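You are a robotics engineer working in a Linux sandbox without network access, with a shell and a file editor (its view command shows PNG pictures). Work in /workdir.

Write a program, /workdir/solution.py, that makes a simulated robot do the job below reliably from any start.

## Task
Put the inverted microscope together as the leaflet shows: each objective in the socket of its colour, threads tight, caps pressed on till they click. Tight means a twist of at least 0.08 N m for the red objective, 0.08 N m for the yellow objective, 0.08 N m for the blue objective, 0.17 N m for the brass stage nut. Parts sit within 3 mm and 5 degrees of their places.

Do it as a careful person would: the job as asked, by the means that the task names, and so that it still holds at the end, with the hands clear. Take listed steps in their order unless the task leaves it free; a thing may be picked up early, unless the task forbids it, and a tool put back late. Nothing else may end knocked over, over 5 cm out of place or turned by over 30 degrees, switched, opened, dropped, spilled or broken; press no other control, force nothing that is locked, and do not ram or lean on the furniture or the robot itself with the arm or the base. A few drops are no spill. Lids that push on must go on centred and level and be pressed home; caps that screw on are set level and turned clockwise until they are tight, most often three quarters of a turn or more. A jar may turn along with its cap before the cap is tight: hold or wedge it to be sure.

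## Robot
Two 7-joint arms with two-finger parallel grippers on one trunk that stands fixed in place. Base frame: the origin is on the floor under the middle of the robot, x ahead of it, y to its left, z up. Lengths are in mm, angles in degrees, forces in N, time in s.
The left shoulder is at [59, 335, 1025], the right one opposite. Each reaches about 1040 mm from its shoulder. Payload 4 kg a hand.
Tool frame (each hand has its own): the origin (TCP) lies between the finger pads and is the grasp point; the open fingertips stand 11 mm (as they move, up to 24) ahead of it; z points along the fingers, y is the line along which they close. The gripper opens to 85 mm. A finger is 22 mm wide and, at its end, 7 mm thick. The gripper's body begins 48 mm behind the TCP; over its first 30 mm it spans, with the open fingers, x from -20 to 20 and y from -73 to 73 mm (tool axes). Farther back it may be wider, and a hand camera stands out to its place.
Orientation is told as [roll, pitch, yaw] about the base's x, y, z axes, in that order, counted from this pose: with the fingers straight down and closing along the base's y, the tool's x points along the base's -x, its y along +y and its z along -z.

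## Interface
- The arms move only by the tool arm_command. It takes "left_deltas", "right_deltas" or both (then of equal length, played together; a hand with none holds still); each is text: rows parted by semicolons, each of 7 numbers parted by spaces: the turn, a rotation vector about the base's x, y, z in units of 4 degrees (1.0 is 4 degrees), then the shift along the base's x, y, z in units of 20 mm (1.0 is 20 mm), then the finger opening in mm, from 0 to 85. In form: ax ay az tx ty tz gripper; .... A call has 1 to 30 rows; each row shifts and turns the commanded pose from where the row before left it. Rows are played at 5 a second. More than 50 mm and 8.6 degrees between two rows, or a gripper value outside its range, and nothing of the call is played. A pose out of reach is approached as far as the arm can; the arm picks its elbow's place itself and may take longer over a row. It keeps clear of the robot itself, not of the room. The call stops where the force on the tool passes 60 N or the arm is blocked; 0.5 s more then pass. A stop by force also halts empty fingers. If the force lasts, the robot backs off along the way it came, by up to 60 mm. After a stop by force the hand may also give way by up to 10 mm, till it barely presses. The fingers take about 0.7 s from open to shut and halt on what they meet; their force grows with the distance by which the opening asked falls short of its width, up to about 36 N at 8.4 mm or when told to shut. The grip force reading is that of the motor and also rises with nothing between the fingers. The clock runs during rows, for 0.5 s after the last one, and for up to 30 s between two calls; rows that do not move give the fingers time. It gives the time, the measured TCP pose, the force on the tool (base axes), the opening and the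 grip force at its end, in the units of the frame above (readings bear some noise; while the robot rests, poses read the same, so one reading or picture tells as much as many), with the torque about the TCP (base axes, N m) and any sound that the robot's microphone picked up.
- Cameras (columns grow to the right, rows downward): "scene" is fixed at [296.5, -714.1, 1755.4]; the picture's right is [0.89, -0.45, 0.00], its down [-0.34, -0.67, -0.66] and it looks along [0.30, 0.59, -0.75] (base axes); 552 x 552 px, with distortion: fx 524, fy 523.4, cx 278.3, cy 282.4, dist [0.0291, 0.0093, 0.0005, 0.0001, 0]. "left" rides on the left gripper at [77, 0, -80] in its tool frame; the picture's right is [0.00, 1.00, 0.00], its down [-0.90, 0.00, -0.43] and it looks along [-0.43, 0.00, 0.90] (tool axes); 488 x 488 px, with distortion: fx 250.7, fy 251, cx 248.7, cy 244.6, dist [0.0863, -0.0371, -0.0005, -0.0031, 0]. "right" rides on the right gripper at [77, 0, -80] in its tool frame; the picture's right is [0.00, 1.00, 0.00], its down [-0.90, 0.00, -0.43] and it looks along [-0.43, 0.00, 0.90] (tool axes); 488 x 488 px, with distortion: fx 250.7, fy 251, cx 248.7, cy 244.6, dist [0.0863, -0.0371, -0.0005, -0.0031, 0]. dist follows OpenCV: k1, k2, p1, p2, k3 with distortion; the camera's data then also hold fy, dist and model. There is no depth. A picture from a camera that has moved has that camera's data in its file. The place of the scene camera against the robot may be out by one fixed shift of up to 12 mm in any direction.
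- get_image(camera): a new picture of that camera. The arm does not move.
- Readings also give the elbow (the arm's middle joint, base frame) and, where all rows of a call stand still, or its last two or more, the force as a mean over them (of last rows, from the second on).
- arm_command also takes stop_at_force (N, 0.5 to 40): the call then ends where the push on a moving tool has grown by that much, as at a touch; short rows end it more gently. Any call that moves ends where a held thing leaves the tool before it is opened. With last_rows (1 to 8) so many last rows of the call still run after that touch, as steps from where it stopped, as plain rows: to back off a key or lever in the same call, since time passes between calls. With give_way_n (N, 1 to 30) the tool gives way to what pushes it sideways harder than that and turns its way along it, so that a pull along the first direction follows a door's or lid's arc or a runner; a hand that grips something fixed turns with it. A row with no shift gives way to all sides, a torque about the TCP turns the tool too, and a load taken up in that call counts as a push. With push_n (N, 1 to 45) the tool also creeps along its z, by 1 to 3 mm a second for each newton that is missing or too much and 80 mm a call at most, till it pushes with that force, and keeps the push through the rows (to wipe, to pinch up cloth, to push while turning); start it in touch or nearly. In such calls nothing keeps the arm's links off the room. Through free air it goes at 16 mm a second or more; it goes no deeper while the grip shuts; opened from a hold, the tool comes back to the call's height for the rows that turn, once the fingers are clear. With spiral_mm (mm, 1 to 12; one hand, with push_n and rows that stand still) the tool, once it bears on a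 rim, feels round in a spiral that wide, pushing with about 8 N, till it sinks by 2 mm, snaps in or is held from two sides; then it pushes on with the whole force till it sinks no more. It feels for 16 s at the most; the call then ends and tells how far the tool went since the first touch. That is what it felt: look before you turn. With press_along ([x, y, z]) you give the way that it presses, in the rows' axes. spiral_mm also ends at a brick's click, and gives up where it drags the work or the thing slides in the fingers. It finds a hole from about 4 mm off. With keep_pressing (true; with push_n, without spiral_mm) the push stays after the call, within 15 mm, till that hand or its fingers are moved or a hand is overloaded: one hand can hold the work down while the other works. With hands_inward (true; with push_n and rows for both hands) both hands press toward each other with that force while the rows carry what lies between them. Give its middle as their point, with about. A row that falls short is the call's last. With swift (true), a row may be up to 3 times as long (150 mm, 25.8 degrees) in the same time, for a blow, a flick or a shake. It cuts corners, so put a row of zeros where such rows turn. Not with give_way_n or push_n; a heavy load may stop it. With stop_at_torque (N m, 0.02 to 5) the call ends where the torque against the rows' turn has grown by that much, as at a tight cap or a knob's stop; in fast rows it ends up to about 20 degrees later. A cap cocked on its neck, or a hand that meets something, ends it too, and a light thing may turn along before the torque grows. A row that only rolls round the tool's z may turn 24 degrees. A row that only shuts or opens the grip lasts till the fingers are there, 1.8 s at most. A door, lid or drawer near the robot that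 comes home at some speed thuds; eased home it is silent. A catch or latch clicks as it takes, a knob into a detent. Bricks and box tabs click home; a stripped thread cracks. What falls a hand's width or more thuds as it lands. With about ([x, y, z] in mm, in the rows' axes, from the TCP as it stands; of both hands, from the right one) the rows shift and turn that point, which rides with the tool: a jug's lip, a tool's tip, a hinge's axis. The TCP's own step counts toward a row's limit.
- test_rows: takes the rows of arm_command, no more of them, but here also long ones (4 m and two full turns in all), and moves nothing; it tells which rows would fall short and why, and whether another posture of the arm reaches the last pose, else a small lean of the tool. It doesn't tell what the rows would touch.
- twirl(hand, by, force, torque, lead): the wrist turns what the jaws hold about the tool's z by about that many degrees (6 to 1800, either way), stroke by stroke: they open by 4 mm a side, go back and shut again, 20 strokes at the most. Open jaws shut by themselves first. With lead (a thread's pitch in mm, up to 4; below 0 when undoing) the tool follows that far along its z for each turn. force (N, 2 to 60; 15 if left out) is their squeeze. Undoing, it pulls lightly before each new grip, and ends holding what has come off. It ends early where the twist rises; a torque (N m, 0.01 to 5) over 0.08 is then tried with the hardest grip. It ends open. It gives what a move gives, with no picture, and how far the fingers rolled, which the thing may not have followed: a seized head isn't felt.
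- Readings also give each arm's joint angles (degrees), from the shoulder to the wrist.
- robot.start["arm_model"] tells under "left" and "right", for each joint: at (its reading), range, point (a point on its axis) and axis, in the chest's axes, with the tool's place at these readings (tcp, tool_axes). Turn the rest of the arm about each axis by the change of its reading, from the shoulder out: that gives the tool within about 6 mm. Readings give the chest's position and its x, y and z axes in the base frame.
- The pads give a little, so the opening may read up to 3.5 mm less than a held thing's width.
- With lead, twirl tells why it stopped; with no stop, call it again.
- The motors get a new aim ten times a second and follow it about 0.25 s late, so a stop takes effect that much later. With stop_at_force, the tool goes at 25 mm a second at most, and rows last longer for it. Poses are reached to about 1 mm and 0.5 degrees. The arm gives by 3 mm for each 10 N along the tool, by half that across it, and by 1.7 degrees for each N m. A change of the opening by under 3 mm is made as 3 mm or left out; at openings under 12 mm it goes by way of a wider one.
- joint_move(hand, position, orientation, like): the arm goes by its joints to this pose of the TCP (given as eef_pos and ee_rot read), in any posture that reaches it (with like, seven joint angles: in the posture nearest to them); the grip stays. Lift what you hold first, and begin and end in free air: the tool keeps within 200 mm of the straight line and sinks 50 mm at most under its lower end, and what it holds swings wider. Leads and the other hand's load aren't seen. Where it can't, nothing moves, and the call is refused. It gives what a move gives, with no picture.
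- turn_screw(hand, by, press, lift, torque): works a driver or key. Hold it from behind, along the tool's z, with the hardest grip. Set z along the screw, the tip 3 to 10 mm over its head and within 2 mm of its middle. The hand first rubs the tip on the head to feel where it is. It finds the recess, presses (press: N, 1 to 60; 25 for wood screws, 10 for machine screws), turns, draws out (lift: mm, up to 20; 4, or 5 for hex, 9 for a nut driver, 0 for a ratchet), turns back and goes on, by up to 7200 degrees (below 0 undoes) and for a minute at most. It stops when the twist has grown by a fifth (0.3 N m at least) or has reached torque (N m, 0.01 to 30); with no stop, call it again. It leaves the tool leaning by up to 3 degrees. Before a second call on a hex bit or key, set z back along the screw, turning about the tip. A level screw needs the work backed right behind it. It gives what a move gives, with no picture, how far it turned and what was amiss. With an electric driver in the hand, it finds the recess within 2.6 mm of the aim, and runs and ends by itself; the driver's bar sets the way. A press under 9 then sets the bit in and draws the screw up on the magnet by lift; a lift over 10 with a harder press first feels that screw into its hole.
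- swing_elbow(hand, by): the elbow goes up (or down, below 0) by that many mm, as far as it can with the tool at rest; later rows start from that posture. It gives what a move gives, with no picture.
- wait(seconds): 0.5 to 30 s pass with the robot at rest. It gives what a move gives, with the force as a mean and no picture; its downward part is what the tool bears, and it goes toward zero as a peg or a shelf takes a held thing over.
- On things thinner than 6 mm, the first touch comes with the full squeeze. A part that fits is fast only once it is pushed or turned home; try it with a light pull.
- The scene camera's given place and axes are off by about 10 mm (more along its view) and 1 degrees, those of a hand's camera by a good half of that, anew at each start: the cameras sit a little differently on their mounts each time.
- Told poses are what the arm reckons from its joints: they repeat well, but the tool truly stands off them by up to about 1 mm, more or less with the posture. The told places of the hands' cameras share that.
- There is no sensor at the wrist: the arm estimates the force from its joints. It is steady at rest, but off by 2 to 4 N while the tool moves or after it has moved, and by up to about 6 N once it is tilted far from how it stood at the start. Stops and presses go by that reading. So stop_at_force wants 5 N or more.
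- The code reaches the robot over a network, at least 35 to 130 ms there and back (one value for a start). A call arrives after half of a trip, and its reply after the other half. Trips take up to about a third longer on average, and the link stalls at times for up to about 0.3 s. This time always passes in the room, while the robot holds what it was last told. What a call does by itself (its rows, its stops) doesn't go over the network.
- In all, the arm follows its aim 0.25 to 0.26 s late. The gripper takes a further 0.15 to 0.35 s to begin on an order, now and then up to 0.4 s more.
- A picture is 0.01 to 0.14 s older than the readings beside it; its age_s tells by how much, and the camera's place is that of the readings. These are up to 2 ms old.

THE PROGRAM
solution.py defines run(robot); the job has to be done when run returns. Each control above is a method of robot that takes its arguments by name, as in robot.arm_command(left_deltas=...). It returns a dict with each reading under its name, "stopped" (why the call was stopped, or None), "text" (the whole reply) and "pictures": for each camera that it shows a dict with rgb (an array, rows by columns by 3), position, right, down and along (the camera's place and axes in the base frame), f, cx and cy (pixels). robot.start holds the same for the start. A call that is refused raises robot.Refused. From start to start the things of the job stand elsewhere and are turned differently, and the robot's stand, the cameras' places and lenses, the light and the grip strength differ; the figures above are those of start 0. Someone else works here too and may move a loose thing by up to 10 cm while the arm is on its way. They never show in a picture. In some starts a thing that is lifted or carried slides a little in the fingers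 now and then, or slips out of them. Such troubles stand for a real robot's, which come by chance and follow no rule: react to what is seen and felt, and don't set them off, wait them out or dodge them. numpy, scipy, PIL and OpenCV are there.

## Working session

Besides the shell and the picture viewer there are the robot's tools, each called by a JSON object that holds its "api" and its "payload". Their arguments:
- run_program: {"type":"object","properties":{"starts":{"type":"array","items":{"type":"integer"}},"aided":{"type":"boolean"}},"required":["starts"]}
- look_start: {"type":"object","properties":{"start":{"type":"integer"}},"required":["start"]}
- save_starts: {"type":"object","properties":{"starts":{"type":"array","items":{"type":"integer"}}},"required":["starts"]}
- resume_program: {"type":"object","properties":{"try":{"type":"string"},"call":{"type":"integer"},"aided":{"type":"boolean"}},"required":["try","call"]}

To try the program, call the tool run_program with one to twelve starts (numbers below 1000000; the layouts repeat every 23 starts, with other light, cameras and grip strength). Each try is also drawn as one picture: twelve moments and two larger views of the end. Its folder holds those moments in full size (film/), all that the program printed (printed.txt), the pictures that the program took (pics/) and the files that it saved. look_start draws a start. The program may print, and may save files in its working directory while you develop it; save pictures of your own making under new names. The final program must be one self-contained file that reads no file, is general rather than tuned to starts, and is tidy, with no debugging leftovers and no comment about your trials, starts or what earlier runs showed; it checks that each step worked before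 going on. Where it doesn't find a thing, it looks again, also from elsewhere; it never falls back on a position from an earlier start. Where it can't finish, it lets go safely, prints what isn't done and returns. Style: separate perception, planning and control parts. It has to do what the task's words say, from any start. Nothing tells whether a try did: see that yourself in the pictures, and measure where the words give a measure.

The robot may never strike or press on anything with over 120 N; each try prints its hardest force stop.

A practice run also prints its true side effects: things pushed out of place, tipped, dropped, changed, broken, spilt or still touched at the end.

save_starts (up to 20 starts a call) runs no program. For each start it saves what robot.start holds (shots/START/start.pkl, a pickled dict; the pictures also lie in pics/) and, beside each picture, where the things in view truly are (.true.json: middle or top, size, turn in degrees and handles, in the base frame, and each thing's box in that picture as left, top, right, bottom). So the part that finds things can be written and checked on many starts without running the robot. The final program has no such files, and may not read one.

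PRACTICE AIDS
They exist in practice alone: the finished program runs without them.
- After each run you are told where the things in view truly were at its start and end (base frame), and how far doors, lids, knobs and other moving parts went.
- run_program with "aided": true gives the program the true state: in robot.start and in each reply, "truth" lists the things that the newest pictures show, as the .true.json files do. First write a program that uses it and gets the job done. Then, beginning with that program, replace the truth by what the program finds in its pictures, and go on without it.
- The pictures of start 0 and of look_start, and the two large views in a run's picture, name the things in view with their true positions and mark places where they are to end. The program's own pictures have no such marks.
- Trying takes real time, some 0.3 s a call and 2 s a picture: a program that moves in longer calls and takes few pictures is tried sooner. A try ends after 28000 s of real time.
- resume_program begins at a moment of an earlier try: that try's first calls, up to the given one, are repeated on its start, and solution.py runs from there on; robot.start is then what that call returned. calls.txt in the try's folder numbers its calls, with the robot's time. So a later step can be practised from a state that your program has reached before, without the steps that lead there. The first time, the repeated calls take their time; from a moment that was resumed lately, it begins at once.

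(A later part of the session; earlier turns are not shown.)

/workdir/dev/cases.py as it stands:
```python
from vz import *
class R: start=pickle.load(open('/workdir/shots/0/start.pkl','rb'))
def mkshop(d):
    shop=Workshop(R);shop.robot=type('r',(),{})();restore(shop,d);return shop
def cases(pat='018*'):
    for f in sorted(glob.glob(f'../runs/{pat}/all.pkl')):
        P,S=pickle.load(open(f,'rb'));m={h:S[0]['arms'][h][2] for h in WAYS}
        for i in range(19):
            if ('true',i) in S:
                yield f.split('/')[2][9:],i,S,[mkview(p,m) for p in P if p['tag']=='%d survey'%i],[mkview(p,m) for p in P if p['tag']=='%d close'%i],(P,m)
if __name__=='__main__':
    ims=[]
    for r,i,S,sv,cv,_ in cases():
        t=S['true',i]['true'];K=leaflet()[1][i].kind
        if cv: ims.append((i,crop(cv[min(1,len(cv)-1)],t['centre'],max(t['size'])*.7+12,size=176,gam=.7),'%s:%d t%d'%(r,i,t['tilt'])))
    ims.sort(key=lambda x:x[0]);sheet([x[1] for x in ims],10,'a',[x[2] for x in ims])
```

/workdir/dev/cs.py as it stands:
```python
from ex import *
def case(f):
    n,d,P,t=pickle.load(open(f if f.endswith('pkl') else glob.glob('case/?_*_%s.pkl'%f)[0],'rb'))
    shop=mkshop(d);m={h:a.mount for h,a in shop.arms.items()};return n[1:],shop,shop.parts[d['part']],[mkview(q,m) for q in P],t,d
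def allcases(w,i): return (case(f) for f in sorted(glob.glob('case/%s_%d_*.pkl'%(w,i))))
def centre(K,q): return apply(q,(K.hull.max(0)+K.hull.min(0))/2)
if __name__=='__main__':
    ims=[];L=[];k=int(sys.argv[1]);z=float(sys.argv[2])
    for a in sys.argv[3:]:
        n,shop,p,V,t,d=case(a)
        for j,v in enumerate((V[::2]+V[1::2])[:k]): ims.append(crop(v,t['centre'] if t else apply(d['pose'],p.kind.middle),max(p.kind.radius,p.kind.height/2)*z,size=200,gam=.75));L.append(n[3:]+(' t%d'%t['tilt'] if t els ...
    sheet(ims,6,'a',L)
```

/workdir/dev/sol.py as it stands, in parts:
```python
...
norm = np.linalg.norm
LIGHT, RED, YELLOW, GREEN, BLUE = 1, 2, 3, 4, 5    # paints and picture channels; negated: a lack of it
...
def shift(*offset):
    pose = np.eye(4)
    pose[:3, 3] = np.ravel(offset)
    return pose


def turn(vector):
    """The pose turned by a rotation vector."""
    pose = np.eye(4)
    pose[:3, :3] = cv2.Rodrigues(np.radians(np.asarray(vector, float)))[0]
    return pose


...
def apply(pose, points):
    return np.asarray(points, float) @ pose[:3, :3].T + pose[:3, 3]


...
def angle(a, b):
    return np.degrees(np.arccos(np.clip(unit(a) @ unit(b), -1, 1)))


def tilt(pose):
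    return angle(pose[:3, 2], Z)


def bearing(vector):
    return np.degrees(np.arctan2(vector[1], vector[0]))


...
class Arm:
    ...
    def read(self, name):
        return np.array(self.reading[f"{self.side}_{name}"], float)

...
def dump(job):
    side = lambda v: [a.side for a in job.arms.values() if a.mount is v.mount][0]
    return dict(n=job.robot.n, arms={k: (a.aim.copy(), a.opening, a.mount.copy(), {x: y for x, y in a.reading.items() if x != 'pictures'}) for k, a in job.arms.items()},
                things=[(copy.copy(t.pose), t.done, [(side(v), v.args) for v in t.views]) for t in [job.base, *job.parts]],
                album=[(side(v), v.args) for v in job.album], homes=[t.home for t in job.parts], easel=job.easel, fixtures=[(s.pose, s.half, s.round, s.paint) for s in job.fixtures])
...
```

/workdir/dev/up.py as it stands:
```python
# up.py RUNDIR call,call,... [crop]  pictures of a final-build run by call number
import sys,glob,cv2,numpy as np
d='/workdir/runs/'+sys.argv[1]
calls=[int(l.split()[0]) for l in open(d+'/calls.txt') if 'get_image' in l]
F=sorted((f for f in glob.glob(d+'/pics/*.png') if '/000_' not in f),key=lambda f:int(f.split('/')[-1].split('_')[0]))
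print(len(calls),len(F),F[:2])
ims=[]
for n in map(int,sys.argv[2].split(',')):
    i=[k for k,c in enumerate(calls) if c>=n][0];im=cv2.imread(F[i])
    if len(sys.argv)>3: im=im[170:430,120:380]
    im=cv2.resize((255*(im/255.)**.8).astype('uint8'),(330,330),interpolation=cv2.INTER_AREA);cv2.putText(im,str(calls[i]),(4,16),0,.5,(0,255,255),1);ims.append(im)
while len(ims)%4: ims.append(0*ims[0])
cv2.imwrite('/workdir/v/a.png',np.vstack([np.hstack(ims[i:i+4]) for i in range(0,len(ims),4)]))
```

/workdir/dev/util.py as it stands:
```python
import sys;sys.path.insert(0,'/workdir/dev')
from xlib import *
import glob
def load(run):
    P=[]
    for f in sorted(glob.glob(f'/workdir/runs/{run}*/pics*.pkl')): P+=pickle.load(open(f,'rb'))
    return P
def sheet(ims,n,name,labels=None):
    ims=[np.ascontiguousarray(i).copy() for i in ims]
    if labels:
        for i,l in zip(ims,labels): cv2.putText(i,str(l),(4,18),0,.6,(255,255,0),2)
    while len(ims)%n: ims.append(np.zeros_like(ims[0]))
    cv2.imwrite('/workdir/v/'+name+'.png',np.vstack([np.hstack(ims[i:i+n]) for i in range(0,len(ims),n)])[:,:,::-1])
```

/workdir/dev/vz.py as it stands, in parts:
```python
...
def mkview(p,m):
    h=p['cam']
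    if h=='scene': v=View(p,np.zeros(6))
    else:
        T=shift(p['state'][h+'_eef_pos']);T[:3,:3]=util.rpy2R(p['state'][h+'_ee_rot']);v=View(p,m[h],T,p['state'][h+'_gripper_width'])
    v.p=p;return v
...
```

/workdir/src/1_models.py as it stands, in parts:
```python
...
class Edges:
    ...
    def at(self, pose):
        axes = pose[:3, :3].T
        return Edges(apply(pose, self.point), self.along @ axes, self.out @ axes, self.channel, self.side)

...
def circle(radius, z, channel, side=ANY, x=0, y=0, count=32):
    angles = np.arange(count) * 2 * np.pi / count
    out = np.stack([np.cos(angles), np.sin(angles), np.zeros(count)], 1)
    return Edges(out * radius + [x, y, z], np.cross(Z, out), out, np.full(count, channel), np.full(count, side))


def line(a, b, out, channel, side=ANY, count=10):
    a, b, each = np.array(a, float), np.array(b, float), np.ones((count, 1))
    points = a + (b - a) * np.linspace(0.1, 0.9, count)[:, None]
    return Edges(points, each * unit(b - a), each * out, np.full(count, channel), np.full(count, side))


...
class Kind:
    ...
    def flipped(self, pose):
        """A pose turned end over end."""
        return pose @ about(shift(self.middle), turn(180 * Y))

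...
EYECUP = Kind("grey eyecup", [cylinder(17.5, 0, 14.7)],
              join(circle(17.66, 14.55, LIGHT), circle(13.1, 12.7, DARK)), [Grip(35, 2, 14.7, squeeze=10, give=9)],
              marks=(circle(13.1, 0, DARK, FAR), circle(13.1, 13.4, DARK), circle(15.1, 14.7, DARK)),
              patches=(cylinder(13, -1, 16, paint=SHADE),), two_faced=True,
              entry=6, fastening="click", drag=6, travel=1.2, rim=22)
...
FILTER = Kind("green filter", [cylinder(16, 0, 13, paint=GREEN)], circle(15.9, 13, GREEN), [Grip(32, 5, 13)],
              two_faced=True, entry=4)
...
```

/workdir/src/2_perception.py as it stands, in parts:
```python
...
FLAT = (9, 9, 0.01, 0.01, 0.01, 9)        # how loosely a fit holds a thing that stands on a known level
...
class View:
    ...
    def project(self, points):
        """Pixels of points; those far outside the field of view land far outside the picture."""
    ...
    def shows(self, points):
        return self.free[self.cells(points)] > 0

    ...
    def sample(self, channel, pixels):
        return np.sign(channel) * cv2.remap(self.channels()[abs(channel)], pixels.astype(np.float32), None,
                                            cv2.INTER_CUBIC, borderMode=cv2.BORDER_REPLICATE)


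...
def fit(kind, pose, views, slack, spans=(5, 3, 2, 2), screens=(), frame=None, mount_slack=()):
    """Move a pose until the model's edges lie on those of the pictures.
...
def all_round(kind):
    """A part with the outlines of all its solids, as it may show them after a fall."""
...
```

View /workdir/v/a.png

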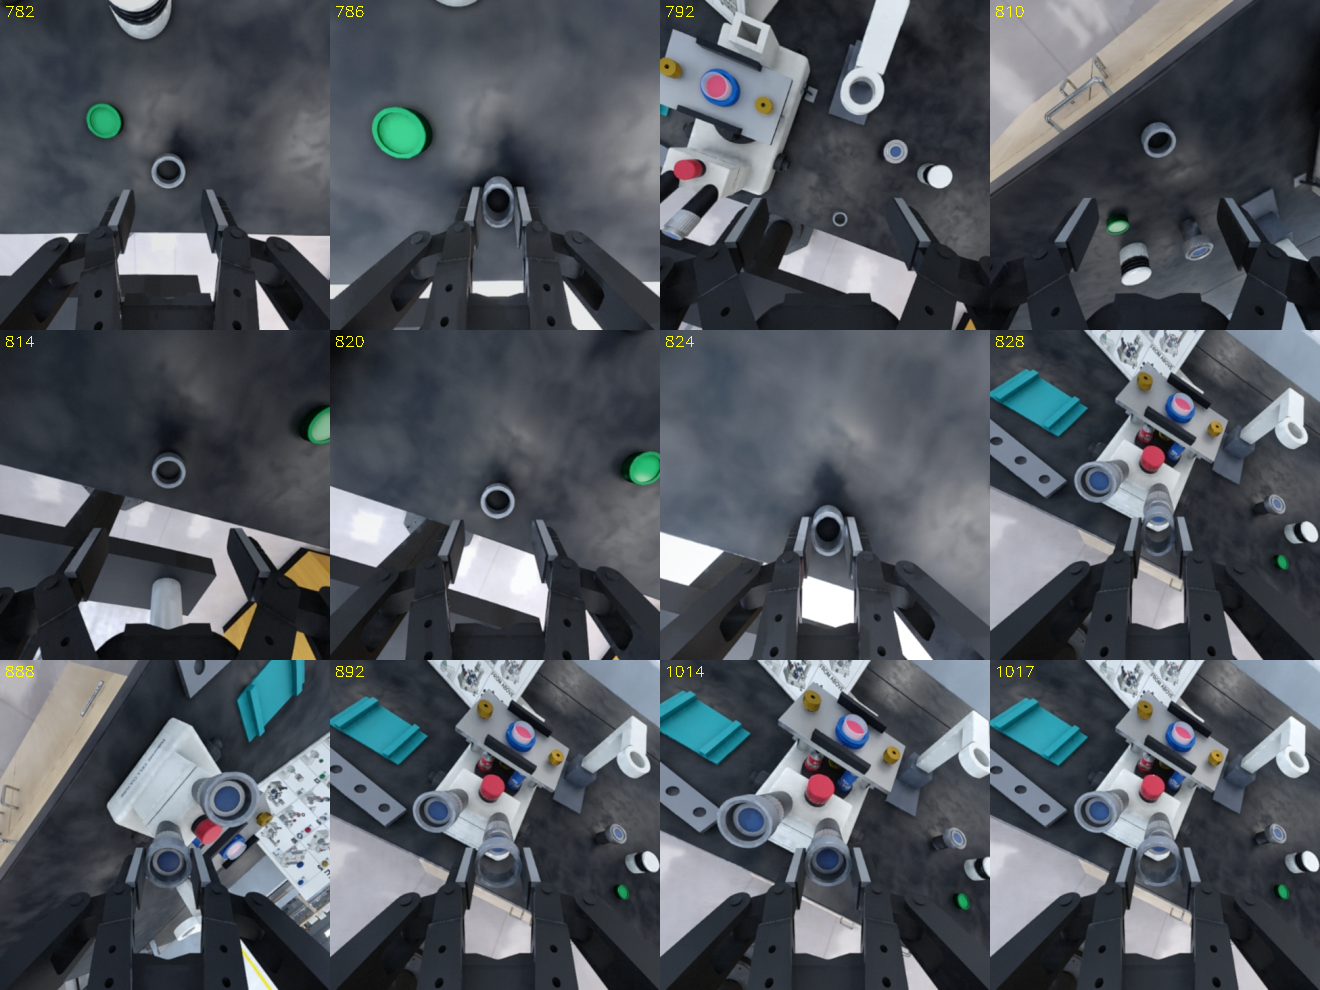

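```bash
cd /workdir/dev && python - <<'E'
import glob,cv2,numpy as np
d='/workdir/runs/031_start63'
calls=[int(l.split()[0]) for l in open(d+'/calls.txt') if 'get_image' in l]
F=sorted((f for f in glob.glob(d+'/pics/*.png') if '/000_' not in f),key=lambda f:int(f.split('/')[-1].split('_')[0]))
ims=[]
for n,(x,y) in ((782,(249,253)),(786,(249,297)),(810,(249,207)),(812,(249,207)),(814,(249,207)),(816,(249,207)),(820,(248,252)),(824,(249,297))):
    im=cv2.imread(F[calls.index(n)]);im=im[y-45:y+45,x-45:x+45]
    im=cv2.resize((255*(im/255.)**.8).astype('uint8'),(300,300),interpolation=cv2.INTER_CUBIC);cv2.putText(im,str(n),(4,16),0,.5,(0,255,255),1);ims.append(im)
cv2.imwrite('/workdir/v/b.png',np.vstack([np.hstack(ims[i:i+4]) for i in range(0,len(ims),4)]))
E
cat ex.py vz.py tr.py
```

```text
from cases import *
import os
def exams(pat):
    """cached examinations: (name, shop, part, views, true, state)"""
    for f in sorted(glob.glob(f'../runs/{pat}/all.pkl')):
        P,S=pickle.load(open(f,'rb'))
        for k,d in S.items():
            if type(k) is tuple and k[0]=='exam' and d['pics']:
                shop=mkshop(d);m={h:a.mount for h,a in shop.arms.items()};p=shop.parts[d['part']];V=[mkview(q,m) for q in P if q['n'] in d['pics']]
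                c=apply(d['pose'],p.kind.middle);T=[t for v in V for t in v.p['truth'] or [] if t['name'].replace('port ','')==p.kind.name and norm(c-t['centre'])<45]
                yield f.split('/')[2].replace('_start','.')+':%d'%k[1],shop,p,V,(min(T,key=lambda t:norm(c-t['centre'])) if T else None),d
if __name__=='__main__':
    ims=[];L=[];want=sys.argv[2:]
    for n,shop,p,V,t,d in exams(sys.argv[1]):
        if n.split('.')[1] in want:
            for v in (V*3)[:4]: ims.append(crop(v,t['centre'] if t else apply(d['pose'],p.kind.middle),max(p.kind.radius,p.kind.height/2)*1.35+5,size=190,gam=.7));L.append(n[4:]+(' t%d'%t['tilt'] if t else '') if v is V[0] else '')
    sheet(ims,8,'a',L)
import util,pickle,time,glob,sys
from sol import *
from util import sheet
def mkview(p,m):
    h=p['cam']
    if h=='scene': v=View(p,np.zeros(6))
    else:
        T=shift(p['state'][h+'_eef_pos']);T[:3,:3]=util.rpy2R(p['state'][h+'_ee_rot']);v=View(p,m[h],T,p['state'][h+'_gripper_width'])
    v.p=p;return v
def loadrun(r):
    P,S=pickle.load(open(glob.glob(f'/workdir/runs/{r}*/all.pkl')[0],'rb'))
    m={h:(list(S.values())[-1]['arms'][h][2] if S else np.zeros(6)) for h in('left','right')}
    class L(dict):
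        def __missing__(s,n): return mkview([p for p in P if p['n']==n][0],m)
    return P,S,L()
def crop(v,c,half,kind=None,pose=None,size=400,gam=.8,screens=(),solids=()):
    q=v.project(np.array([c],float))[0];h=half*v.focal[0]/apply(inv(v.pose),c)[2];k=size/(2*h)
    im=cv2.warpAffine(v.p['rgb'],np.array([[k,0,size/2-k*q[0]],[0,k,size/2-k*q[1]]]),(size,size),flags=cv2.INTER_CUBIC)
    im=(255*(im/255.)**gam).astype('uint8')
    def dots(X,col):
        for u,cl in zip((v.project(X)-q)*k+size/2,col):
            if np.abs(u).max()<5000: cv2.circle(im,(int(u[0]*16),int(u[1]*16)),20,cl,-1,cv2.LINE_AA,4)
    if kind:
        E=visible_edges(kind,pose,v,screens)
        if len(E): dots(E.point,[(0,255,0) if g>4 else (255,0,255) for g in match_edges(E,v,1.5)[2]])
    for s in solids: X=s.surface(8);dots(X,[(255,160,0)]*len(X))
    return im
def old():
    P=util.load('004');M,B=pickle.load(open('m004c.pkl','rb'));return P,(lambda i:mkview(P[i],M))
def tune(edge_fn,x0,poses,views,span=3):
    """fit free numbers of an edge model; poses: one per view"""
    x=np.array(x0,float)
    for sp in (span,2,2,1.5):
        M=[]
        for p,v in zip(poses,views):
            E=edge_fn(*x).at(p);away=(unit(E.point-v.pose[:3,3])*E.out).sum(1)
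            ok=v.shows(E.point)&np.choose(E.side+1,[away<-.2,True,away>.02]);f,a,g=match_edges(E,v,sp);M.append((p,v,f,a,ok&(g>4)))
        res=lambda x:np.concatenate([((v.project(edge_fn(*x).at(p).point)-f)*a).sum(1)[ok] for p,v,f,a,ok in M])
        x=least_squares(res,x,loss='cauchy',f_scale=.5).x
    print('tune',x,len(res(x)),np.median(np.abs(res(x))).round(2));return x
from ex import *
def traces(pat):
    for f in sorted(glob.glob(f'../runs/{pat}/all.pkl')):
        P,S=pickle.load(open(f,'rb'))
        for k,d in S.items():
            if type(k) is tuple and k[0]=='trace':
                shop=mkshop(d);m={h:a.mount for h,a in shop.arms.items()};p=shop.parts[d['part']];p.trail=d['trail'];V=[mkview(q,m) for q in P if q['n'] in d['pics']]
                T=[t for v in V for t in v.p['truth'] or [] if t['name'].replace('port ','')==p.kind.name and all(o is p or o.pose is None or o.kind is not p.kind or norm((o.pose[:3,3]-t['centre'])[:2])>8 for o in shop.parts)]
                yield f.split('/')[2].replace('_start','.')+':%d'%k[1],shop,p,V,(T[0] if T else None),d
if __name__=='__main__':
    import cProfile,pstats
    n,shop,p,V,t,d=next(traces(sys.argv[1]))
    def go():
        s=Search(p.kind,V,shop.scenery(p))
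        for seed in s.seeds(shop.perches(p),p.trail,2): print(seed,s.best(seed)[0],t)
    cProfile.run('go()','/tmp/pr');pstats.Stats('/tmp/pr').sort_stats('cumtime').print_stats(22)
```

View /workdir/v/b.png

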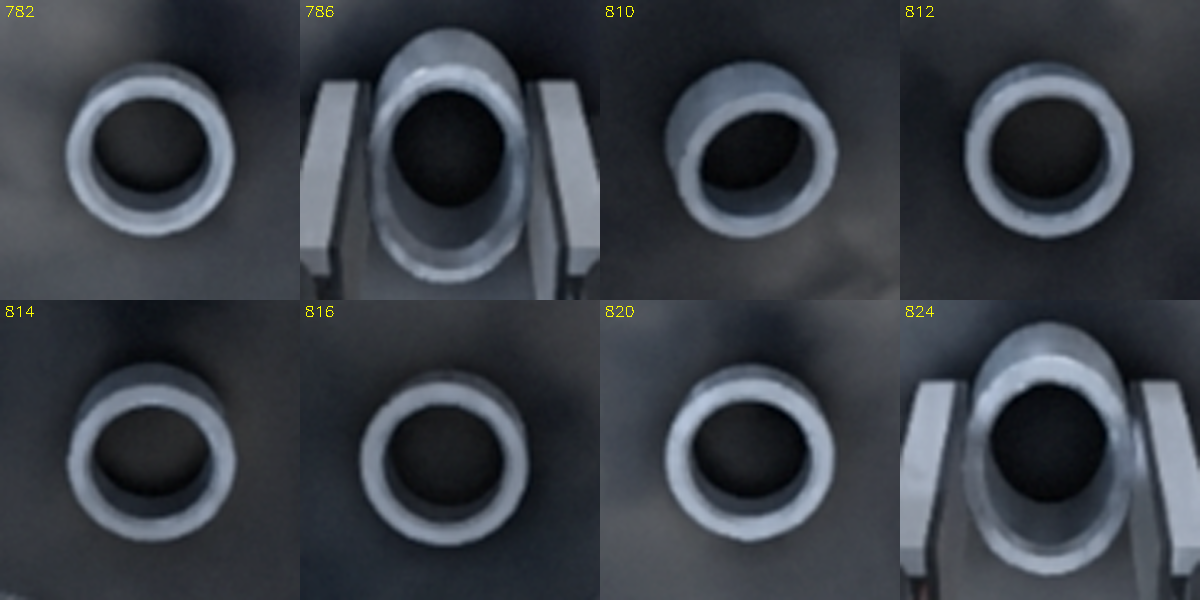

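```bash
cd /workdir/dev; ls case | grep -E '^e_(13|14|17)_' | tr '\n' ' '; echo; ls ../runs/*/all.pkl | wc -l; du -sh ../runs; cat > w1.py <<'E'
# collect small crops of eyecups and filters with known way up -> faces.pkl
from cs import *
out=[]
for f in sorted(glob.glob('../runs/0[123]*/all.pkl')):
    r=f.split('/')[2]
    if r<'016': continue
    try: P,S=pickle.load(open(f,'rb'))
    except Exception as e: print(r,e);continue
    if not S: continue
    d=list(S.values())[-1];m={h:d['arms'][h][2] for h in d['arms']}
    for p in P:
        if p['cam']=='scene' or not p['truth']: continue
        for t in p['truth']:
            if t['name'] in('grey eyecup','green filter') and 'tilt' in t and (t['tilt']<2 or t['tilt']>178) and t['centre'][2]<910 and norm(np.array(t['centre'])-p['position'])<215:
                v=mkview(p,m);c=np.array(t['centre'],float)
                if v.shows(c+circle(22,7,0).point).all():
                    q=dict(p,truth=None,rgb=cv2.imencode('.png',p['rgb'])[1]);out.append((r,t['name'],t['tilt'],c,q,m))
pickle.dump(out,open('faces.pkl','wb'))
import collections
print(collections.Counter((o[1],o[2]>90) for o in out), collections.Counter((o[0],o[1]) for o in out if o[2]>90))
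E
time python w1.py
```

```text
e_13_18.16.pkl e_13_19.6:442.pkl e_13_19.6:461.pkl e_13_19.6:480.pkl e_13_20.6:794.pkl e_13_20.6:819.pkl e_13_20.6:839.pkl e_13_20.6:858.pkl e_13_24.23:1404.pkl e_13_24.23:1423.pkl e_13_24.23:1443.pkl e_13_24.23:1463.pkl e_13_24.23:1483.pkl e_13_24.23:1507.pkl e_13_24.23:1527.pkl e_13_24.23:1551.pkl e_13_24.23:1573.pkl e_13_24.23:1595.pkl e_13_24.23:1615.pkl e_13_24.23:1640.pkl e_13_24.23:1662.pkl e_13_24.23:1682.pkl e_13_24.23:1702.pkl e_13_24.23:1722.pkl e_13_24.23:1742.pkl e_13_24.25:1397.pkl e_13_24.35:1583.pkl e_13_24.35:1603.pkl e_13_24.35:1626.pkl e_13_24.35:1646.pkl e_13_24.35:1671.pkl e_13_24.35:1692.pkl e_13_24.35:1715.pkl e_13_24.37:1297.pkl e_13_24.37:1316.pkl e_13_24.37:1336.pkl e_13_24.38:1337.pkl e_13_24.38:1422.pkl e_13_24.38:1473.pkl e_13_28.1:587.pkl e_13_28.1:796.pkl e_13_28.2:1006.pkl e_13_28.2:1162.pkl e_13_30.14:1066.pkl e_13_30.14:1078.pkl e_13_30.14:1089.pkl e_13_30.14:1101.pkl e_13_30.14:1230.pkl e_13_30.14:873.pkl e_14_24.23:1783.pkl e_14_24.23:1809.pkl e_14_24.23:1828.pkl e_14_24.23:1847.pkl e_14_24.23:1867.pkl e_14_24.23:1893.pkl e_14_24.23:1913.pkl e_14_24.23:1935.pkl e_14_24.23:1961.pkl e_14_24.23:1983.pkl e_14_24.23:2005.pkl e_14_24.23:2029.pkl e_14_24.23:2051.pkl e_14_24.23:2071.pkl e_14_24.23:2096.pkl e_14_24.23:2118.pkl e_14_24.23:2140.pkl e_14_24.25:1462.pkl e_14_24.35:1778.pkl e_14_24.35:1822.pkl e_14_24.35:1870.pkl e_14_24.37:1398.pkl e_14_24.38:1538.pkl e_14_24.38:1586.pkl e_14_24.38:1637.pkl e_14_28.3:1167.pkl e_14_30.12:1309.pkl e_14_30.12:1322.pkl e_14_30.12:1333.pkl e_14_30.12:1344.pkl e_14_30.12:1355.pkl e_14_30.13:1214.pkl e_14_30.13:1416.pkl e_14_30.13:1427.pkl e_14_30.13:1438.pkl e_14_30.16:831.pkl e_17_24.23:2588.pkl e_17_24.23:2606.pkl e_17_24.23:2629.pkl e_17_24.23:2651.pkl e_17_24.23:2674.pkl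 e_17_24.23:2694.pkl e_17_24.23:2712.pkl e_17_24.23:2730.pkl e_17_24.23:2750.pkl e_17_24.23:2770.pkl e_17_24.23:2795.pkl e_17_24.23:2815.pkl e_17_24.23:2840.pkl e_17_24.23:2859.pkl e_17_24.23:2879.pkl e_17_24.23:2899.pkl e_17_24.23:2919.pkl e_17_24.35:2432.pkl e_17_24.35:2453.pkl e_17_24.35:2472.pkl e_17_24.35:2491.pkl e_17_24.35:2510.pkl e_17_24.35:2530.pkl e_17_24.35:2572.pkl e_17_24.35:2614.pkl e_17_24.35:2634.pkl e_17_24.35:2654.pkl e_17_24.35:2674.pkl e_17_24.35:2698.pkl e_17_24.35:2717.pkl e_17_24.35:2736.pkl e_17_24.37:1822.pkl e_17_24.37:1842.pkl e_17_24.37:1861.pkl e_17_24.37:1880.pkl e_17_24.37:1899.pkl e_17_24.37:1918.pkl e_17_24.37:1937.pkl e_17_24.37:1956.pkl e_17_24.37:1974.pkl e_17_24.37:1992.pkl e_17_24.37:2011.pkl e_17_24.37:2030.pkl e_17_24.37:2049.pkl e_17_24.37:2068.pkl e_17_24.37:2087.pkl e_17_24.37:2106.pkl e_17_24.37:2125.pkl e_17_24.38:1888.pkl e_17_26.50:727.pkl e_17_27.55:727.pkl e_17_28.1:598.pkl e_17_28.1:609.pkl e_17_29.9:220.pkl e_17_30.14:1505.pkl 
88
17G	../runs
Counter({('grey eyecup', False): 524, ('green filter', False): 487, ('grey eyecup', True): 73, ('green filter', True): 30}) Counter({('024_start23', 'grey eyecup'): 27, ('020_start6', 'grey eyecup'): 26, ('024_start23', 'green filter'): 15, ('024_start35', 'grey eyecup'): 10, ('024_start37', 'green filter'): 10, ('030_start14', 'grey eyecup'): 6, ('024_start35', 'green filter'): 5, ('019_start6', 'grey eyecup'): 4})
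real	0m26.317s
user	0m20.498s
sys	0m4.023s
```

```bash
cd /workdir/dev && df -h /workdir | tail -1 && cat > w2.py <<'E'
from cs import *
D=pickle.load(open('faces.pkl','rb'));R=np.arange(8,20.01,.25);A=np.arange(72)*np.pi/36
res=[]
for r,name,tl,c,q,m in D:
    K=EYECUP if 'eye' in name else FILTER
    v=mkview(dict(q,rgb=cv2.imdecode(q['rgb'],1)),m);pose=shift(c[0],c[1],900)
    pose=fit(all_round(K),pose,[v],FLAT,(4,2,2))
    e=v.pose[:3,3]-pose[:3,3]-K.height*Z;pose=pose@turn((bearing(-e)-bearing(pose[:,0]))*Z)
    pts=apply(pose,np.stack([np.outer(np.cos(A),R),np.outer(np.sin(A),R),np.full((72,len(R)),K.height)],-1).reshape(-1,3))
    res.append((r,name,tl>90,norm(e),angle(e,Z),v.sample(LIGHT,v.project(pts).reshape(72,-1,2)),q['n'],pose))
pickle.dump(res,open('faces2.pkl','wb'))
E
time python w2.py; cat > w3.py <<'E'
import pickle,numpy as np,cv2
res=pickle.load(open('faces2.pkl','rb'));R=np.arange(8,20.01,.25)
rows=[]
for name,r0 in(('grey eyecup',16),('green filter',14.5)):
    row=[]
    for sec in (np.r_[-8:9],np.r_[12:25,48:61],np.r_[28:45]):
        im=np.full((330,400,3),255,'uint8')
        for x in range(8,21): cv2.line(im,(int((x-8)*33),0),(int((x-8)*33),330),(220,220,220));cv2.putText(im,str(x),(int((x-8)*33),325),0,.35,(0,0,0))
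        for inv_ in (0,1):
            S=[o for o in res if o[1]==name and o[2]==inv_ and o[4]<45]
            for o in S[::max(1,len(S)//40)]:
                p=o[5][sec].mean(0);p=p/p[R==r0]
                cv2.polylines(im,[np.c_[(R-8)*33,330-(p-(.2 if 'eye' in name else .6))*(300 if 'eye' in name else 600)].astype('int32')],False,(0,0,255) if inv_ else (255,120,0),1,cv2.LINE_AA)
        row.append(im)
    rows.append(np.hstack(row))
cv2.imwrite('/workdir/v/a.png',np.vstack(rows))
E
python w3.py
```

```text
/dev/vda        252G   25G   57G  31% /
real	0m24.653s
user	0m22.078s
sys	0m1.911s
```

View /workdir/v/a.png

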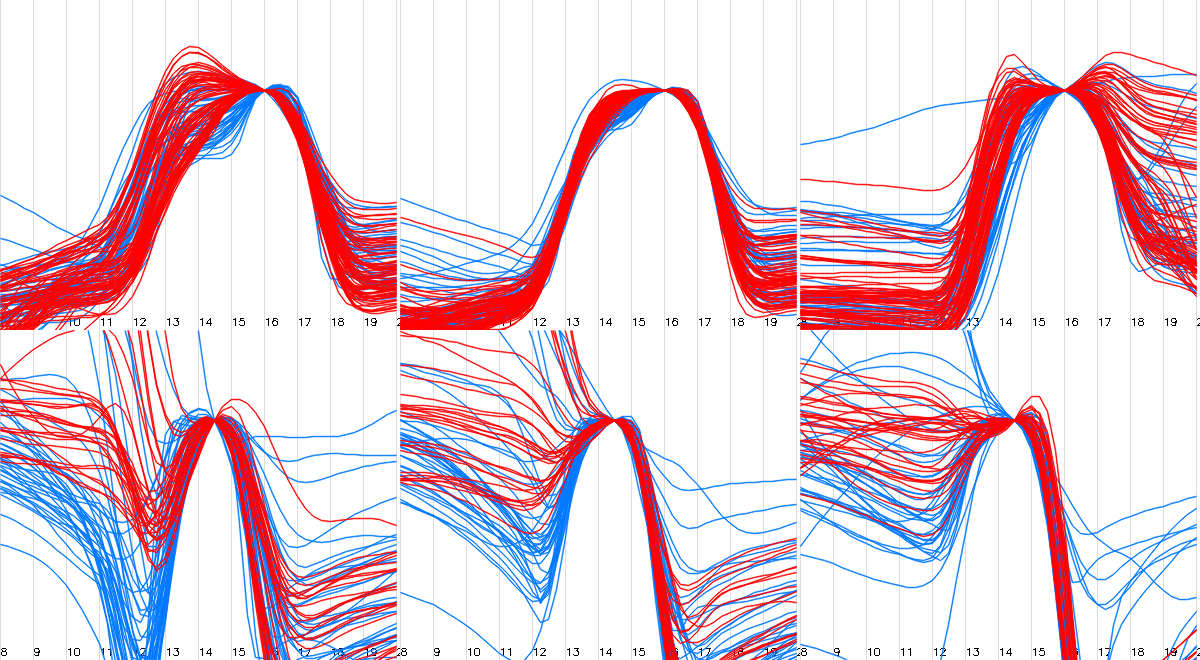

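```bash
cd /workdir/dev && python - <<'E'
s=open('w2.py').read()
s=s.replace("v.sample(LIGHT,v.project(pts).reshape(72,-1,2))","cv2.remap(v.rgb.astype('float32'),v.project(pts).reshape(72,-1,2).astype('float32'),None,cv2.INTER_CUBIC)")
open('w2.py','w').write(s)
E
python w2.py; cat > w4.py <<'E'
import pickle,numpy as np,itertools
res=pickle.load(open('faces2.pkl','rb'));R=np.arange(8,20.01,.25);ix=lambda r:int((r-8)*4)
SEC=dict(all=np.r_[0:72],far=np.r_[-9:10],farhalf=np.r_[-18:19],side=np.r_[12:25,48:61],nearside=np.r_[14:30,43:59],near=np.r_[27:46],nearhalf=np.r_[18:55])
CH=dict(sum=lambda p:p.sum(-1),g=lambda p:p[...,1],gr=lambda p:p[...,1]-p[...,0])
for name,rs in(('grey eyecup',np.arange(13,17,.25)),('green filter',np.arange(9,15.1,.5))):
    S=[o for o in res if o[1]==name and o[4]<45];y=np.array([o[2] for o in S]);out=[]
    for (sn,sec),(cn,ch) in itertools.product(SEC.items(),CH.items()):
        if 'eye' in name and cn=='gr':continue
        P=np.log(np.maximum(np.array([ch(o[5])[sec].mean(0) for o in S]),1))
        for a,b,c in itertools.combinations_with_replacement(rs,3):
            if b==c or a>b: continue
            f=P[:,ix(c)]-P[:,ix(b)] if a==b else (P[:,ix(a)]+P[:,ix(c)])/2-P[:,ix(b)]
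            mad=lambda x:np.diff(np.percentile(x,[10,90]))[0]/2.56
            out.append(((np.median(f[~y])-np.median(f[y]))/(mad(f[y])+mad(f[~y])),sn,cn,a,b,c,np.percentile(f[~y],[1,5,50]).round(3),np.percentile(f[y],[50,95,100]).round(3)))
    out.sort(key=lambda o:-o[0]);print(name,len(S),y.sum())
    for o in out[:6]+[o for o in out if o[3]==o[4]][:4]+[o for o in out if o[1]=='all'][:3]: print('%.2f'%o[0],*o[1:])
E
python w4.py
```

```text
grey eyecup 586 73
2.36 all sum 15.0 15.0 16.0 [0.044 0.061 0.112] [0.011 0.027 0.029]
2.33 all sum 14.5 14.75 16.0 [0.02  0.03  0.059] [-0.     0.009  0.012]
2.31 all sum 15.0 15.0 16.25 [0.04  0.06  0.118] [0.017 0.03  0.036]
2.31 all g 15.25 15.25 15.75 [0.023 0.032 0.06 ] [0.002 0.011 0.012]
2.31 all g 14.5 14.75 16.25 [0.015 0.03  0.063] [0.003 0.012 0.016]
2.30 all sum 14.5 14.75 16.25 [0.015 0.029 0.062] [0.003 0.011 0.014]
2.36 all sum 15.0 15.0 16.0 [0.044 0.061 0.112] [0.011 0.027 0.029]
2.31 all sum 15.0 15.0 16.25 [0.04  0.06  0.118] [0.017 0.03  0.036]
2.31 all g 15.25 15.25 15.75 [0.023 0.032 0.06 ] [0.002 0.011 0.012]
2.30 all sum 15.25 15.25 15.75 [0.023 0.03  0.06 ] [0.003 0.01  0.012]
2.36 all sum 15.0 15.0 16.0 [0.044 0.061 0.112] [0.011 0.027 0.029]
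2.33 all sum 14.5 14.75 16.0 [0.02  0.03  0.059] [-0.     0.009  0.012]
2.31 all sum 15.0 15.0 16.25 [0.04  0.06  0.118] [0.017 0.03  0.036]
green filter 511 30
1.40 side g 9.0 10.5 11.0 [-0.001  0.007  0.025] [0.009 0.015 0.016]
1.39 all g 9.0 10.0 10.5 [-0.001  0.003  0.01 ] [0.002 0.006 0.007]
1.31 all g 9.0 12.0 14.0 [-0.067  0.032  0.261] [0.065 0.101 0.172]
1.30 all g 9.0 12.0 14.5 [-0.075  0.033  0.261] [0.066 0.103 0.17 ]
1.30 side g 9.0 11.0 11.5 [0.    0.013 0.04 ] [0.017 0.024 0.025]
1.30 side g 9.0 10.0 10.5 [-0.002  0.002  0.01 ] [0.002 0.007 0.007]
1.29 farhalf g 12.0 12.0 14.5 [-0.179  0.008  0.437] [0.068 0.154 0.2  ]
1.26 farhalf g 12.0 12.0 14.0 [-0.148  0.004  0.432] [0.068 0.159 0.207]
1.22 far g 12.0 12.0 14.5 [-0.206  0.05   0.537] [0.08  0.183 0.203]
1.20 far g 12.0 12.0 14.0 [-0.208  0.038  0.534] [0.087 0.177 0.209]
1.39 all g 9.0 10.0 10.5 [-0.001  0.003  0.01 ] [0.002 0.006 0.007]
1.31 all g 9.0 12.0 14.0 [-0.067  0.032  0.261] [0.065 0.101 0.172]
1.30 all g 9.0 12.0 14.5 [-0.075  0.033  0.261] [0.066 0.103 0.17 ]
```

```bash
cd /workdir/dev && cat > w5.py <<'E'
import pickle,numpy as np,itertools
res=pickle.load(open('faces2.pkl','rb'));R=np.arange(8,20.01,.25);ix=lambda r:int((r-8)*4)
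np.set_printoptions(precision=2,suppress=True,linewidth=200)
S=[o for o in res if o[1]=='green filter'];G=[]
for o in S:
    if G and G[-1][-1][0]==o[0] and o[6]-G[-1][-1][6]<4 and G[-1][-1][2]==o[2] and len(G[-1])<5: G[-1].append(o)
    else: G.append([o])
def f(o,sec,a=12.25,b=14): p=o[5].sum(-1)[sec].mean(0);return np.log(p[ix(b)]/p[ix(a)])
seen={}
for g in G:
    k=(g[0][0],g[0][2]);seen[k]=seen.get(k,0)+(len(g)>2)
    if len(g)>2 and seen[k]<3: print(g[0][0],'INV' if g[0][2] else 'up ',np.array([int(o[4]) for o in g]),np.array([f(o,np.r_[0:72]) for o in g]),np.array([f(o,np.r_[-9:10]) for o in g]))
one=[g[0] for g in G if len(g)<3]
print(sorted((round(float(f(o,np.r_[0:72])),2),round(float(f(o,np.r_[-9:10])),2),int(o[4])) for o in one if not o[2])[:30],len(one))
E
python w5.py
```

```text
024_start23 up  [32 14 21 14 33] [0.47 0.51 0.05 0.35 0.48] [1.08 0.63 0.15 0.55 1.15]
024_start23 up  [32 14 20 14 33] [0.49 0.51 0.07 0.29 0.49] [1.12 0.6  0.06 0.6  1.19]
024_start23 INV [32 15 20 14 33] [ 0.11  0.2  -0.25  0.14  0.14] [ 0.27  0.26 -0.29  0.33  0.35]
024_start23 INV [32 15 20 14 33] [ 0.11  0.21 -0.24  0.13  0.11] [ 0.27  0.19 -0.29  0.33  0.28]
024_start25 up  [43 24 10 15 41] [ 0.43  0.45  0.14  0.36 -0.01] [0.89 0.76 0.4  0.88 0.41]
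024_start25 up  [19 14 36 33 36] [ 0.48 -0.18  0.45  0.39  0.3 ] [0.73 0.02 0.91 0.85 0.9 ]
024_start35 up  [46 31 19 11 41] [ 0.51  0.64  0.51 -0.    0.13] [1.1  1.14 0.78 0.87 0.9 ]
024_start35 up  [32 17 22 15 32] [ 0.48  0.48 -0.13  0.61  0.47] [0.99 0.59 0.26 0.74 1.08]
024_start35 INV [40 22 19 31 36] [ 0.02  0.35 -0.36  0.15  0.04] [ 0.09  0.4  -0.59  0.4   0.29]
024_start37 up  [38 30 10] [0.18 0.74 0.3 ] [1.46 2.12 1.01]
024_start37 up  [29 10 36 25] [0.71 0.16 0.58 0.56] [1.83 0.71 2.01 1.2 ]
024_start37 INV [35 17 23 17 36] [ 0.07  0.18 -0.16  0.16 -0.09] [ 0.37  0.23 -0.01  0.2  -0.13]
024_start37 INV [35 17 24 17 36] [ 0.08  0.18 -0.33  0.15 -0.13] [ 0.43  0.28 -0.1   0.16 -0.14]
024_start38 up  [26 13 11 38 13] [ 0.35 -0.    0.05  0.2   0.24] [0.66 0.46 0.52 0.44 0.47]
024_start38 up  [35 17 22 16 34] [ 0.39  0.36 -0.11  0.4   0.25] [1.04 0.5  0.13 0.48 0.79]
026_start50 up  [33 14 21 15 33] [ 0.44  0.45 -0.05  0.51  0.25] [ 0.78  0.5  -0.17  0.58  0.74]
027_start55 up  [35 17 24 18 36] [0.61 0.56 0.14 0.72 0.48] [1.3  0.72 1.   0.93 1.38]
028_start1 up  [25 21 30 17] [0.57 0.2  0.49 0.72] [1.01 0.92 0.88 0.83]
028_start1 up  [18 27 20 25 12] [0.61 0.52 0.13 0.22 0.69] [0.76 0.94 0.8  0.84 0.85]
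028_start2 up  [32 17 13 42] [ 0.4   0.34  0.18 -0.28] [0.94 0.62 0.63 0.5 ]
028_start2 up  [33 15 21] [0.36 0.46 0.45] [0.94 0.69 0.83]
028_start3 up  [42 35 33  8 29] [ 0.48  0.43  0.58 -0.08  0.49] [1.12 0.67 1.16 0.56 1.21]
029_start9 up  [34 16 22 15 33] [0.53 0.58 0.08 0.59 0.45] [1.03 0.69 0.41 0.64 1.  ]
030_start13 up  [28 11 41] [0.48 0.19 0.11] [0.78 0.75 0.58]
030_start13 up  [28 11 41] [0.46 0.18 0.09] [0.76 0.73 0.52]
030_start14 up  [35 17 22 15 33] [ 0.51  0.44 -0.13  0.5   0.37] [1.25 0.57 0.33 0.73 1.07]
030_start16 up  [28  5 26] [ 0.8  -0.27  0.83] [ 1.74 -0.04  1.77]
[(-0.45, -0.25, 28), (-0.4, -0.44, 1), (-0.38, -0.26, 0), (-0.36, -0.36, 2), (-0.36, -0.28, 3), (-0.32, -0.34, 2), (-0.32, -0.34, 3), (-0.31, -0.4, 1), (-0.31, -0.23, 1), (-0.3, 0.01, 5), (-0.29, -0.12, 3), (-0.28, 0.11, 2), (-0.27, -0.17, 3), (-0.26, -0.54, 2), (-0.26, -0.33, 1), (-0.25, -0.31, 2), (-0.25, -0.27, 3), (-0.24, -0.93, 3), (-0.24, -0.27, 9), (-0.24, -0.25, 3), (-0.24, -0.24, 3), (-0.24, 0.0, 17), (-0.23, -0.57, 2), (-0.23, -0.23, 2), (-0.23, -0.2, 2), (-0.23, -0.18, 2), (-0.23, 0.06, 17), (-0.23, 0.5, 6), (-0.22, -0.23, 13), (-0.21, 0.03, 14)] 279
```

```bash
cd /workdir/dev && cat > w6.py <<'E'
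from cs import *
def dips(K,pose,V,a,b):
    out=[]
    for v in V:
        q=fit(all_round(K),pose,[v],FLAT,(2,2));P=[circle(r,K.height,0,count=72).at(q).point for r in(a,b)]
        L=[np.log(cv2.remap(v.rgb.sum(2,dtype='float32')+3,v.project(p)[None].astype('float32'),None,cv2.INTER_LINEAR)[0]) for p in P]
        out.append(np.maximum(L[1]-L[0],-.1)[v.shows(P[1])].mean())
    return np.array(out)
for i,(a,b) in((13,(15,16)),(14,(15,16)),(17,(12.25,14))):
    seen={}
    for n,shop,p,V,t,d in allcases('e',i):
        if not t or 60<t['tilt']<120: continue
        K=p.kind;pose=d['pose']
        if abs(90-tilt(pose))<30 or norm(centre(K,pose)-t['centre'])>4: continue
        k=(n.split(':')[0],round(t['tilt']/30));seen[k]=seen.get(k,0)+1
        if seen[k]>2: continue
        if tilt(pose)>90: pose=K.flipped(pose)
        D=dips(K,pose,V,a,b);print(i,n,int(t['tilt']),int(t['centre'][2]),'%.3f %.3f'%(np.median(D),np.quantile(D,.8)),D)
E
time python w6.py 2>&1 | sort -k1,1n -k3,3n
```

```text
13 24.23:1404 0 908 0.077 0.084 [0.1  0.08 0.07 0.07 0.08]
13 24.23:1483 0 908 0.115 0.121 [0.14 0.12 0.08 0.12 0.11]
13 24.25:1397 0 908 0.088 0.091 [0.07 0.09 0.09 0.09 0.06]
13 24.35:1626 0 908 0.109 0.111 [0.09 0.11 0.11 0.07 0.12]
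13 24.35:1715 0 908 0.101 0.124 [0.1  0.13 0.12 0.07 0.1 ]
13 24.37:1336 0 908 0.102 0.121 [0.11 0.1  0.15 0.1  0.1 ]
13 24.38:1337 0 908 0.080 0.099 [0.07 0.08 0.1  0.11 0.08]
13 24.38:1422 0 908 0.097 0.100 [0.09 0.1  0.08 0.1  0.1 ]
13 28.1:796 0 908 0.102 0.108 [0.12 0.1  0.09 0.09 0.11]
13 28.2:1162 0 908 0.122 0.128 [0.11 0.11 0.13 0.13 0.12]
13 20.6:794 139 1091 0.067 0.084 [0.05 0.05 0.08 0.09 0.07]
13 30.14:1066 139 1091 0.029 0.030 [0.03 0.02 0.02 0.03 0.03]
13 30.14:1230 139 1091 0.030 0.031 [0.03 0.02 0.03 0.03 0.03]
13 19.6:480 180 907 0.026 0.031 [0.02 0.03 0.03 0.02 0.03]
13 20.6:839 180 907 0.020 0.023 [0.01 0.02 0.02 0.02 0.01]
13 24.23:1443 180 907 0.016 0.028 [0.01 0.03 0.04 0.02 0.01]
13 24.23:1527 180 907 0.002 0.010 [ 0.    0.01  0.    0.02 -0.  ]
13 24.35:1583 180 907 0.017 0.020 [0.02 0.02 0.02 0.02 0.01]
13 24.35:1671 180 907 0.016 0.020 [0.02 0.03 0.01 0.02 0.01]
13 30.14:873 180 907 0.009 0.015 [ 0.    0.01  0.02  0.01 -0.  ]
14 24.23:1935 0 908 0.088 0.116 [0.09 0.09 0.09 0.2  0.08]
14 24.23:2071 0 908 0.082 0.093 [0.1  0.09 0.07 0.08 0.08]
14 24.25:1462 0 908 0.070 0.085 [0.08 0.09 0.07 0.06 0.04]
14 24.35:1778 0 908 0.116 0.126 [0.12 0.12 0.11 0.15 0.11]
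14 24.35:1822 0 908 0.111 0.115 [0.1  0.12 0.11 0.11 0.11]
14 30.16:831 0 908 0.138 0.152 [0.12 0.14 0.19 0.1  0.14]
14 30.13:1416 139 1091 0.025 0.044 [0.04 0.03 0.01 0.05 0.01]
14 24.23:1867 180 907 0.003 0.004 [ 0.  0.  0. -0. -0.]
14 24.23:2140 180 907 0.008 0.011 [ 0.    0.01  0.01  0.01 -0.01]
17 24.23:2588 0 906 0.459 0.464 [0.46 0.46 0.14 0.1  0.47]
17 24.23:2606 0 906 0.433 0.449 [0.44 0.43 0.13 0.29 0.47]
17 24.35:2432 0 906 0.486 0.527 [0.53 0.49 0.24 0.53 0.44]
17 24.37:1822 0 906 0.479 0.537 [0.63 0.51 0.1  0.46 0.48]
17 24.37:1842 0 906 0.464 0.515 [0.68 0.47 0.24 0.46 0.43]
17 24.38:1888 0 906 0.317 0.358 [0.39 0.32 0.05 0.35 0.25]
17 26.50:727 0 906 0.409 0.421 [0.41 0.41 0.12 0.46 0.25]
17 27.55:727 0 906 0.497 0.579 [0.56 0.5  0.37 0.64 0.48]
17 28.1:598 0 906 0.398 0.526 [ 0.49  0.4  -0.08  0.67  0.37]
17 29.9:220 0 906 0.496 0.525 [0.5  0.52 0.3  0.54 0.43]
17 30.14:1505 0 906 0.401 0.462 [0.5  0.4  0.08 0.45 0.36]
17 24.23:2651 180 906 0.109 0.193 [0.1  0.18 0.03 0.23 0.11]
17 24.23:2770 180 906 0.106 0.195 [ 0.11  0.19 -0.01  0.21  0.1 ]
17 24.35:2674 180 906 0.064 0.170 [0.02 0.31 0.01 0.14 0.06]
17 24.37:1899 180 906 0.071 0.153 [ 0.07  0.16  0.05  0.15 -0.04]
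17 24.37:2049 180 906 0.090 0.136 [ 0.09  0.16 -0.    0.13 -0.07]
real	0m7.100s
user	0m6.540s
sys	0m0.470s
```

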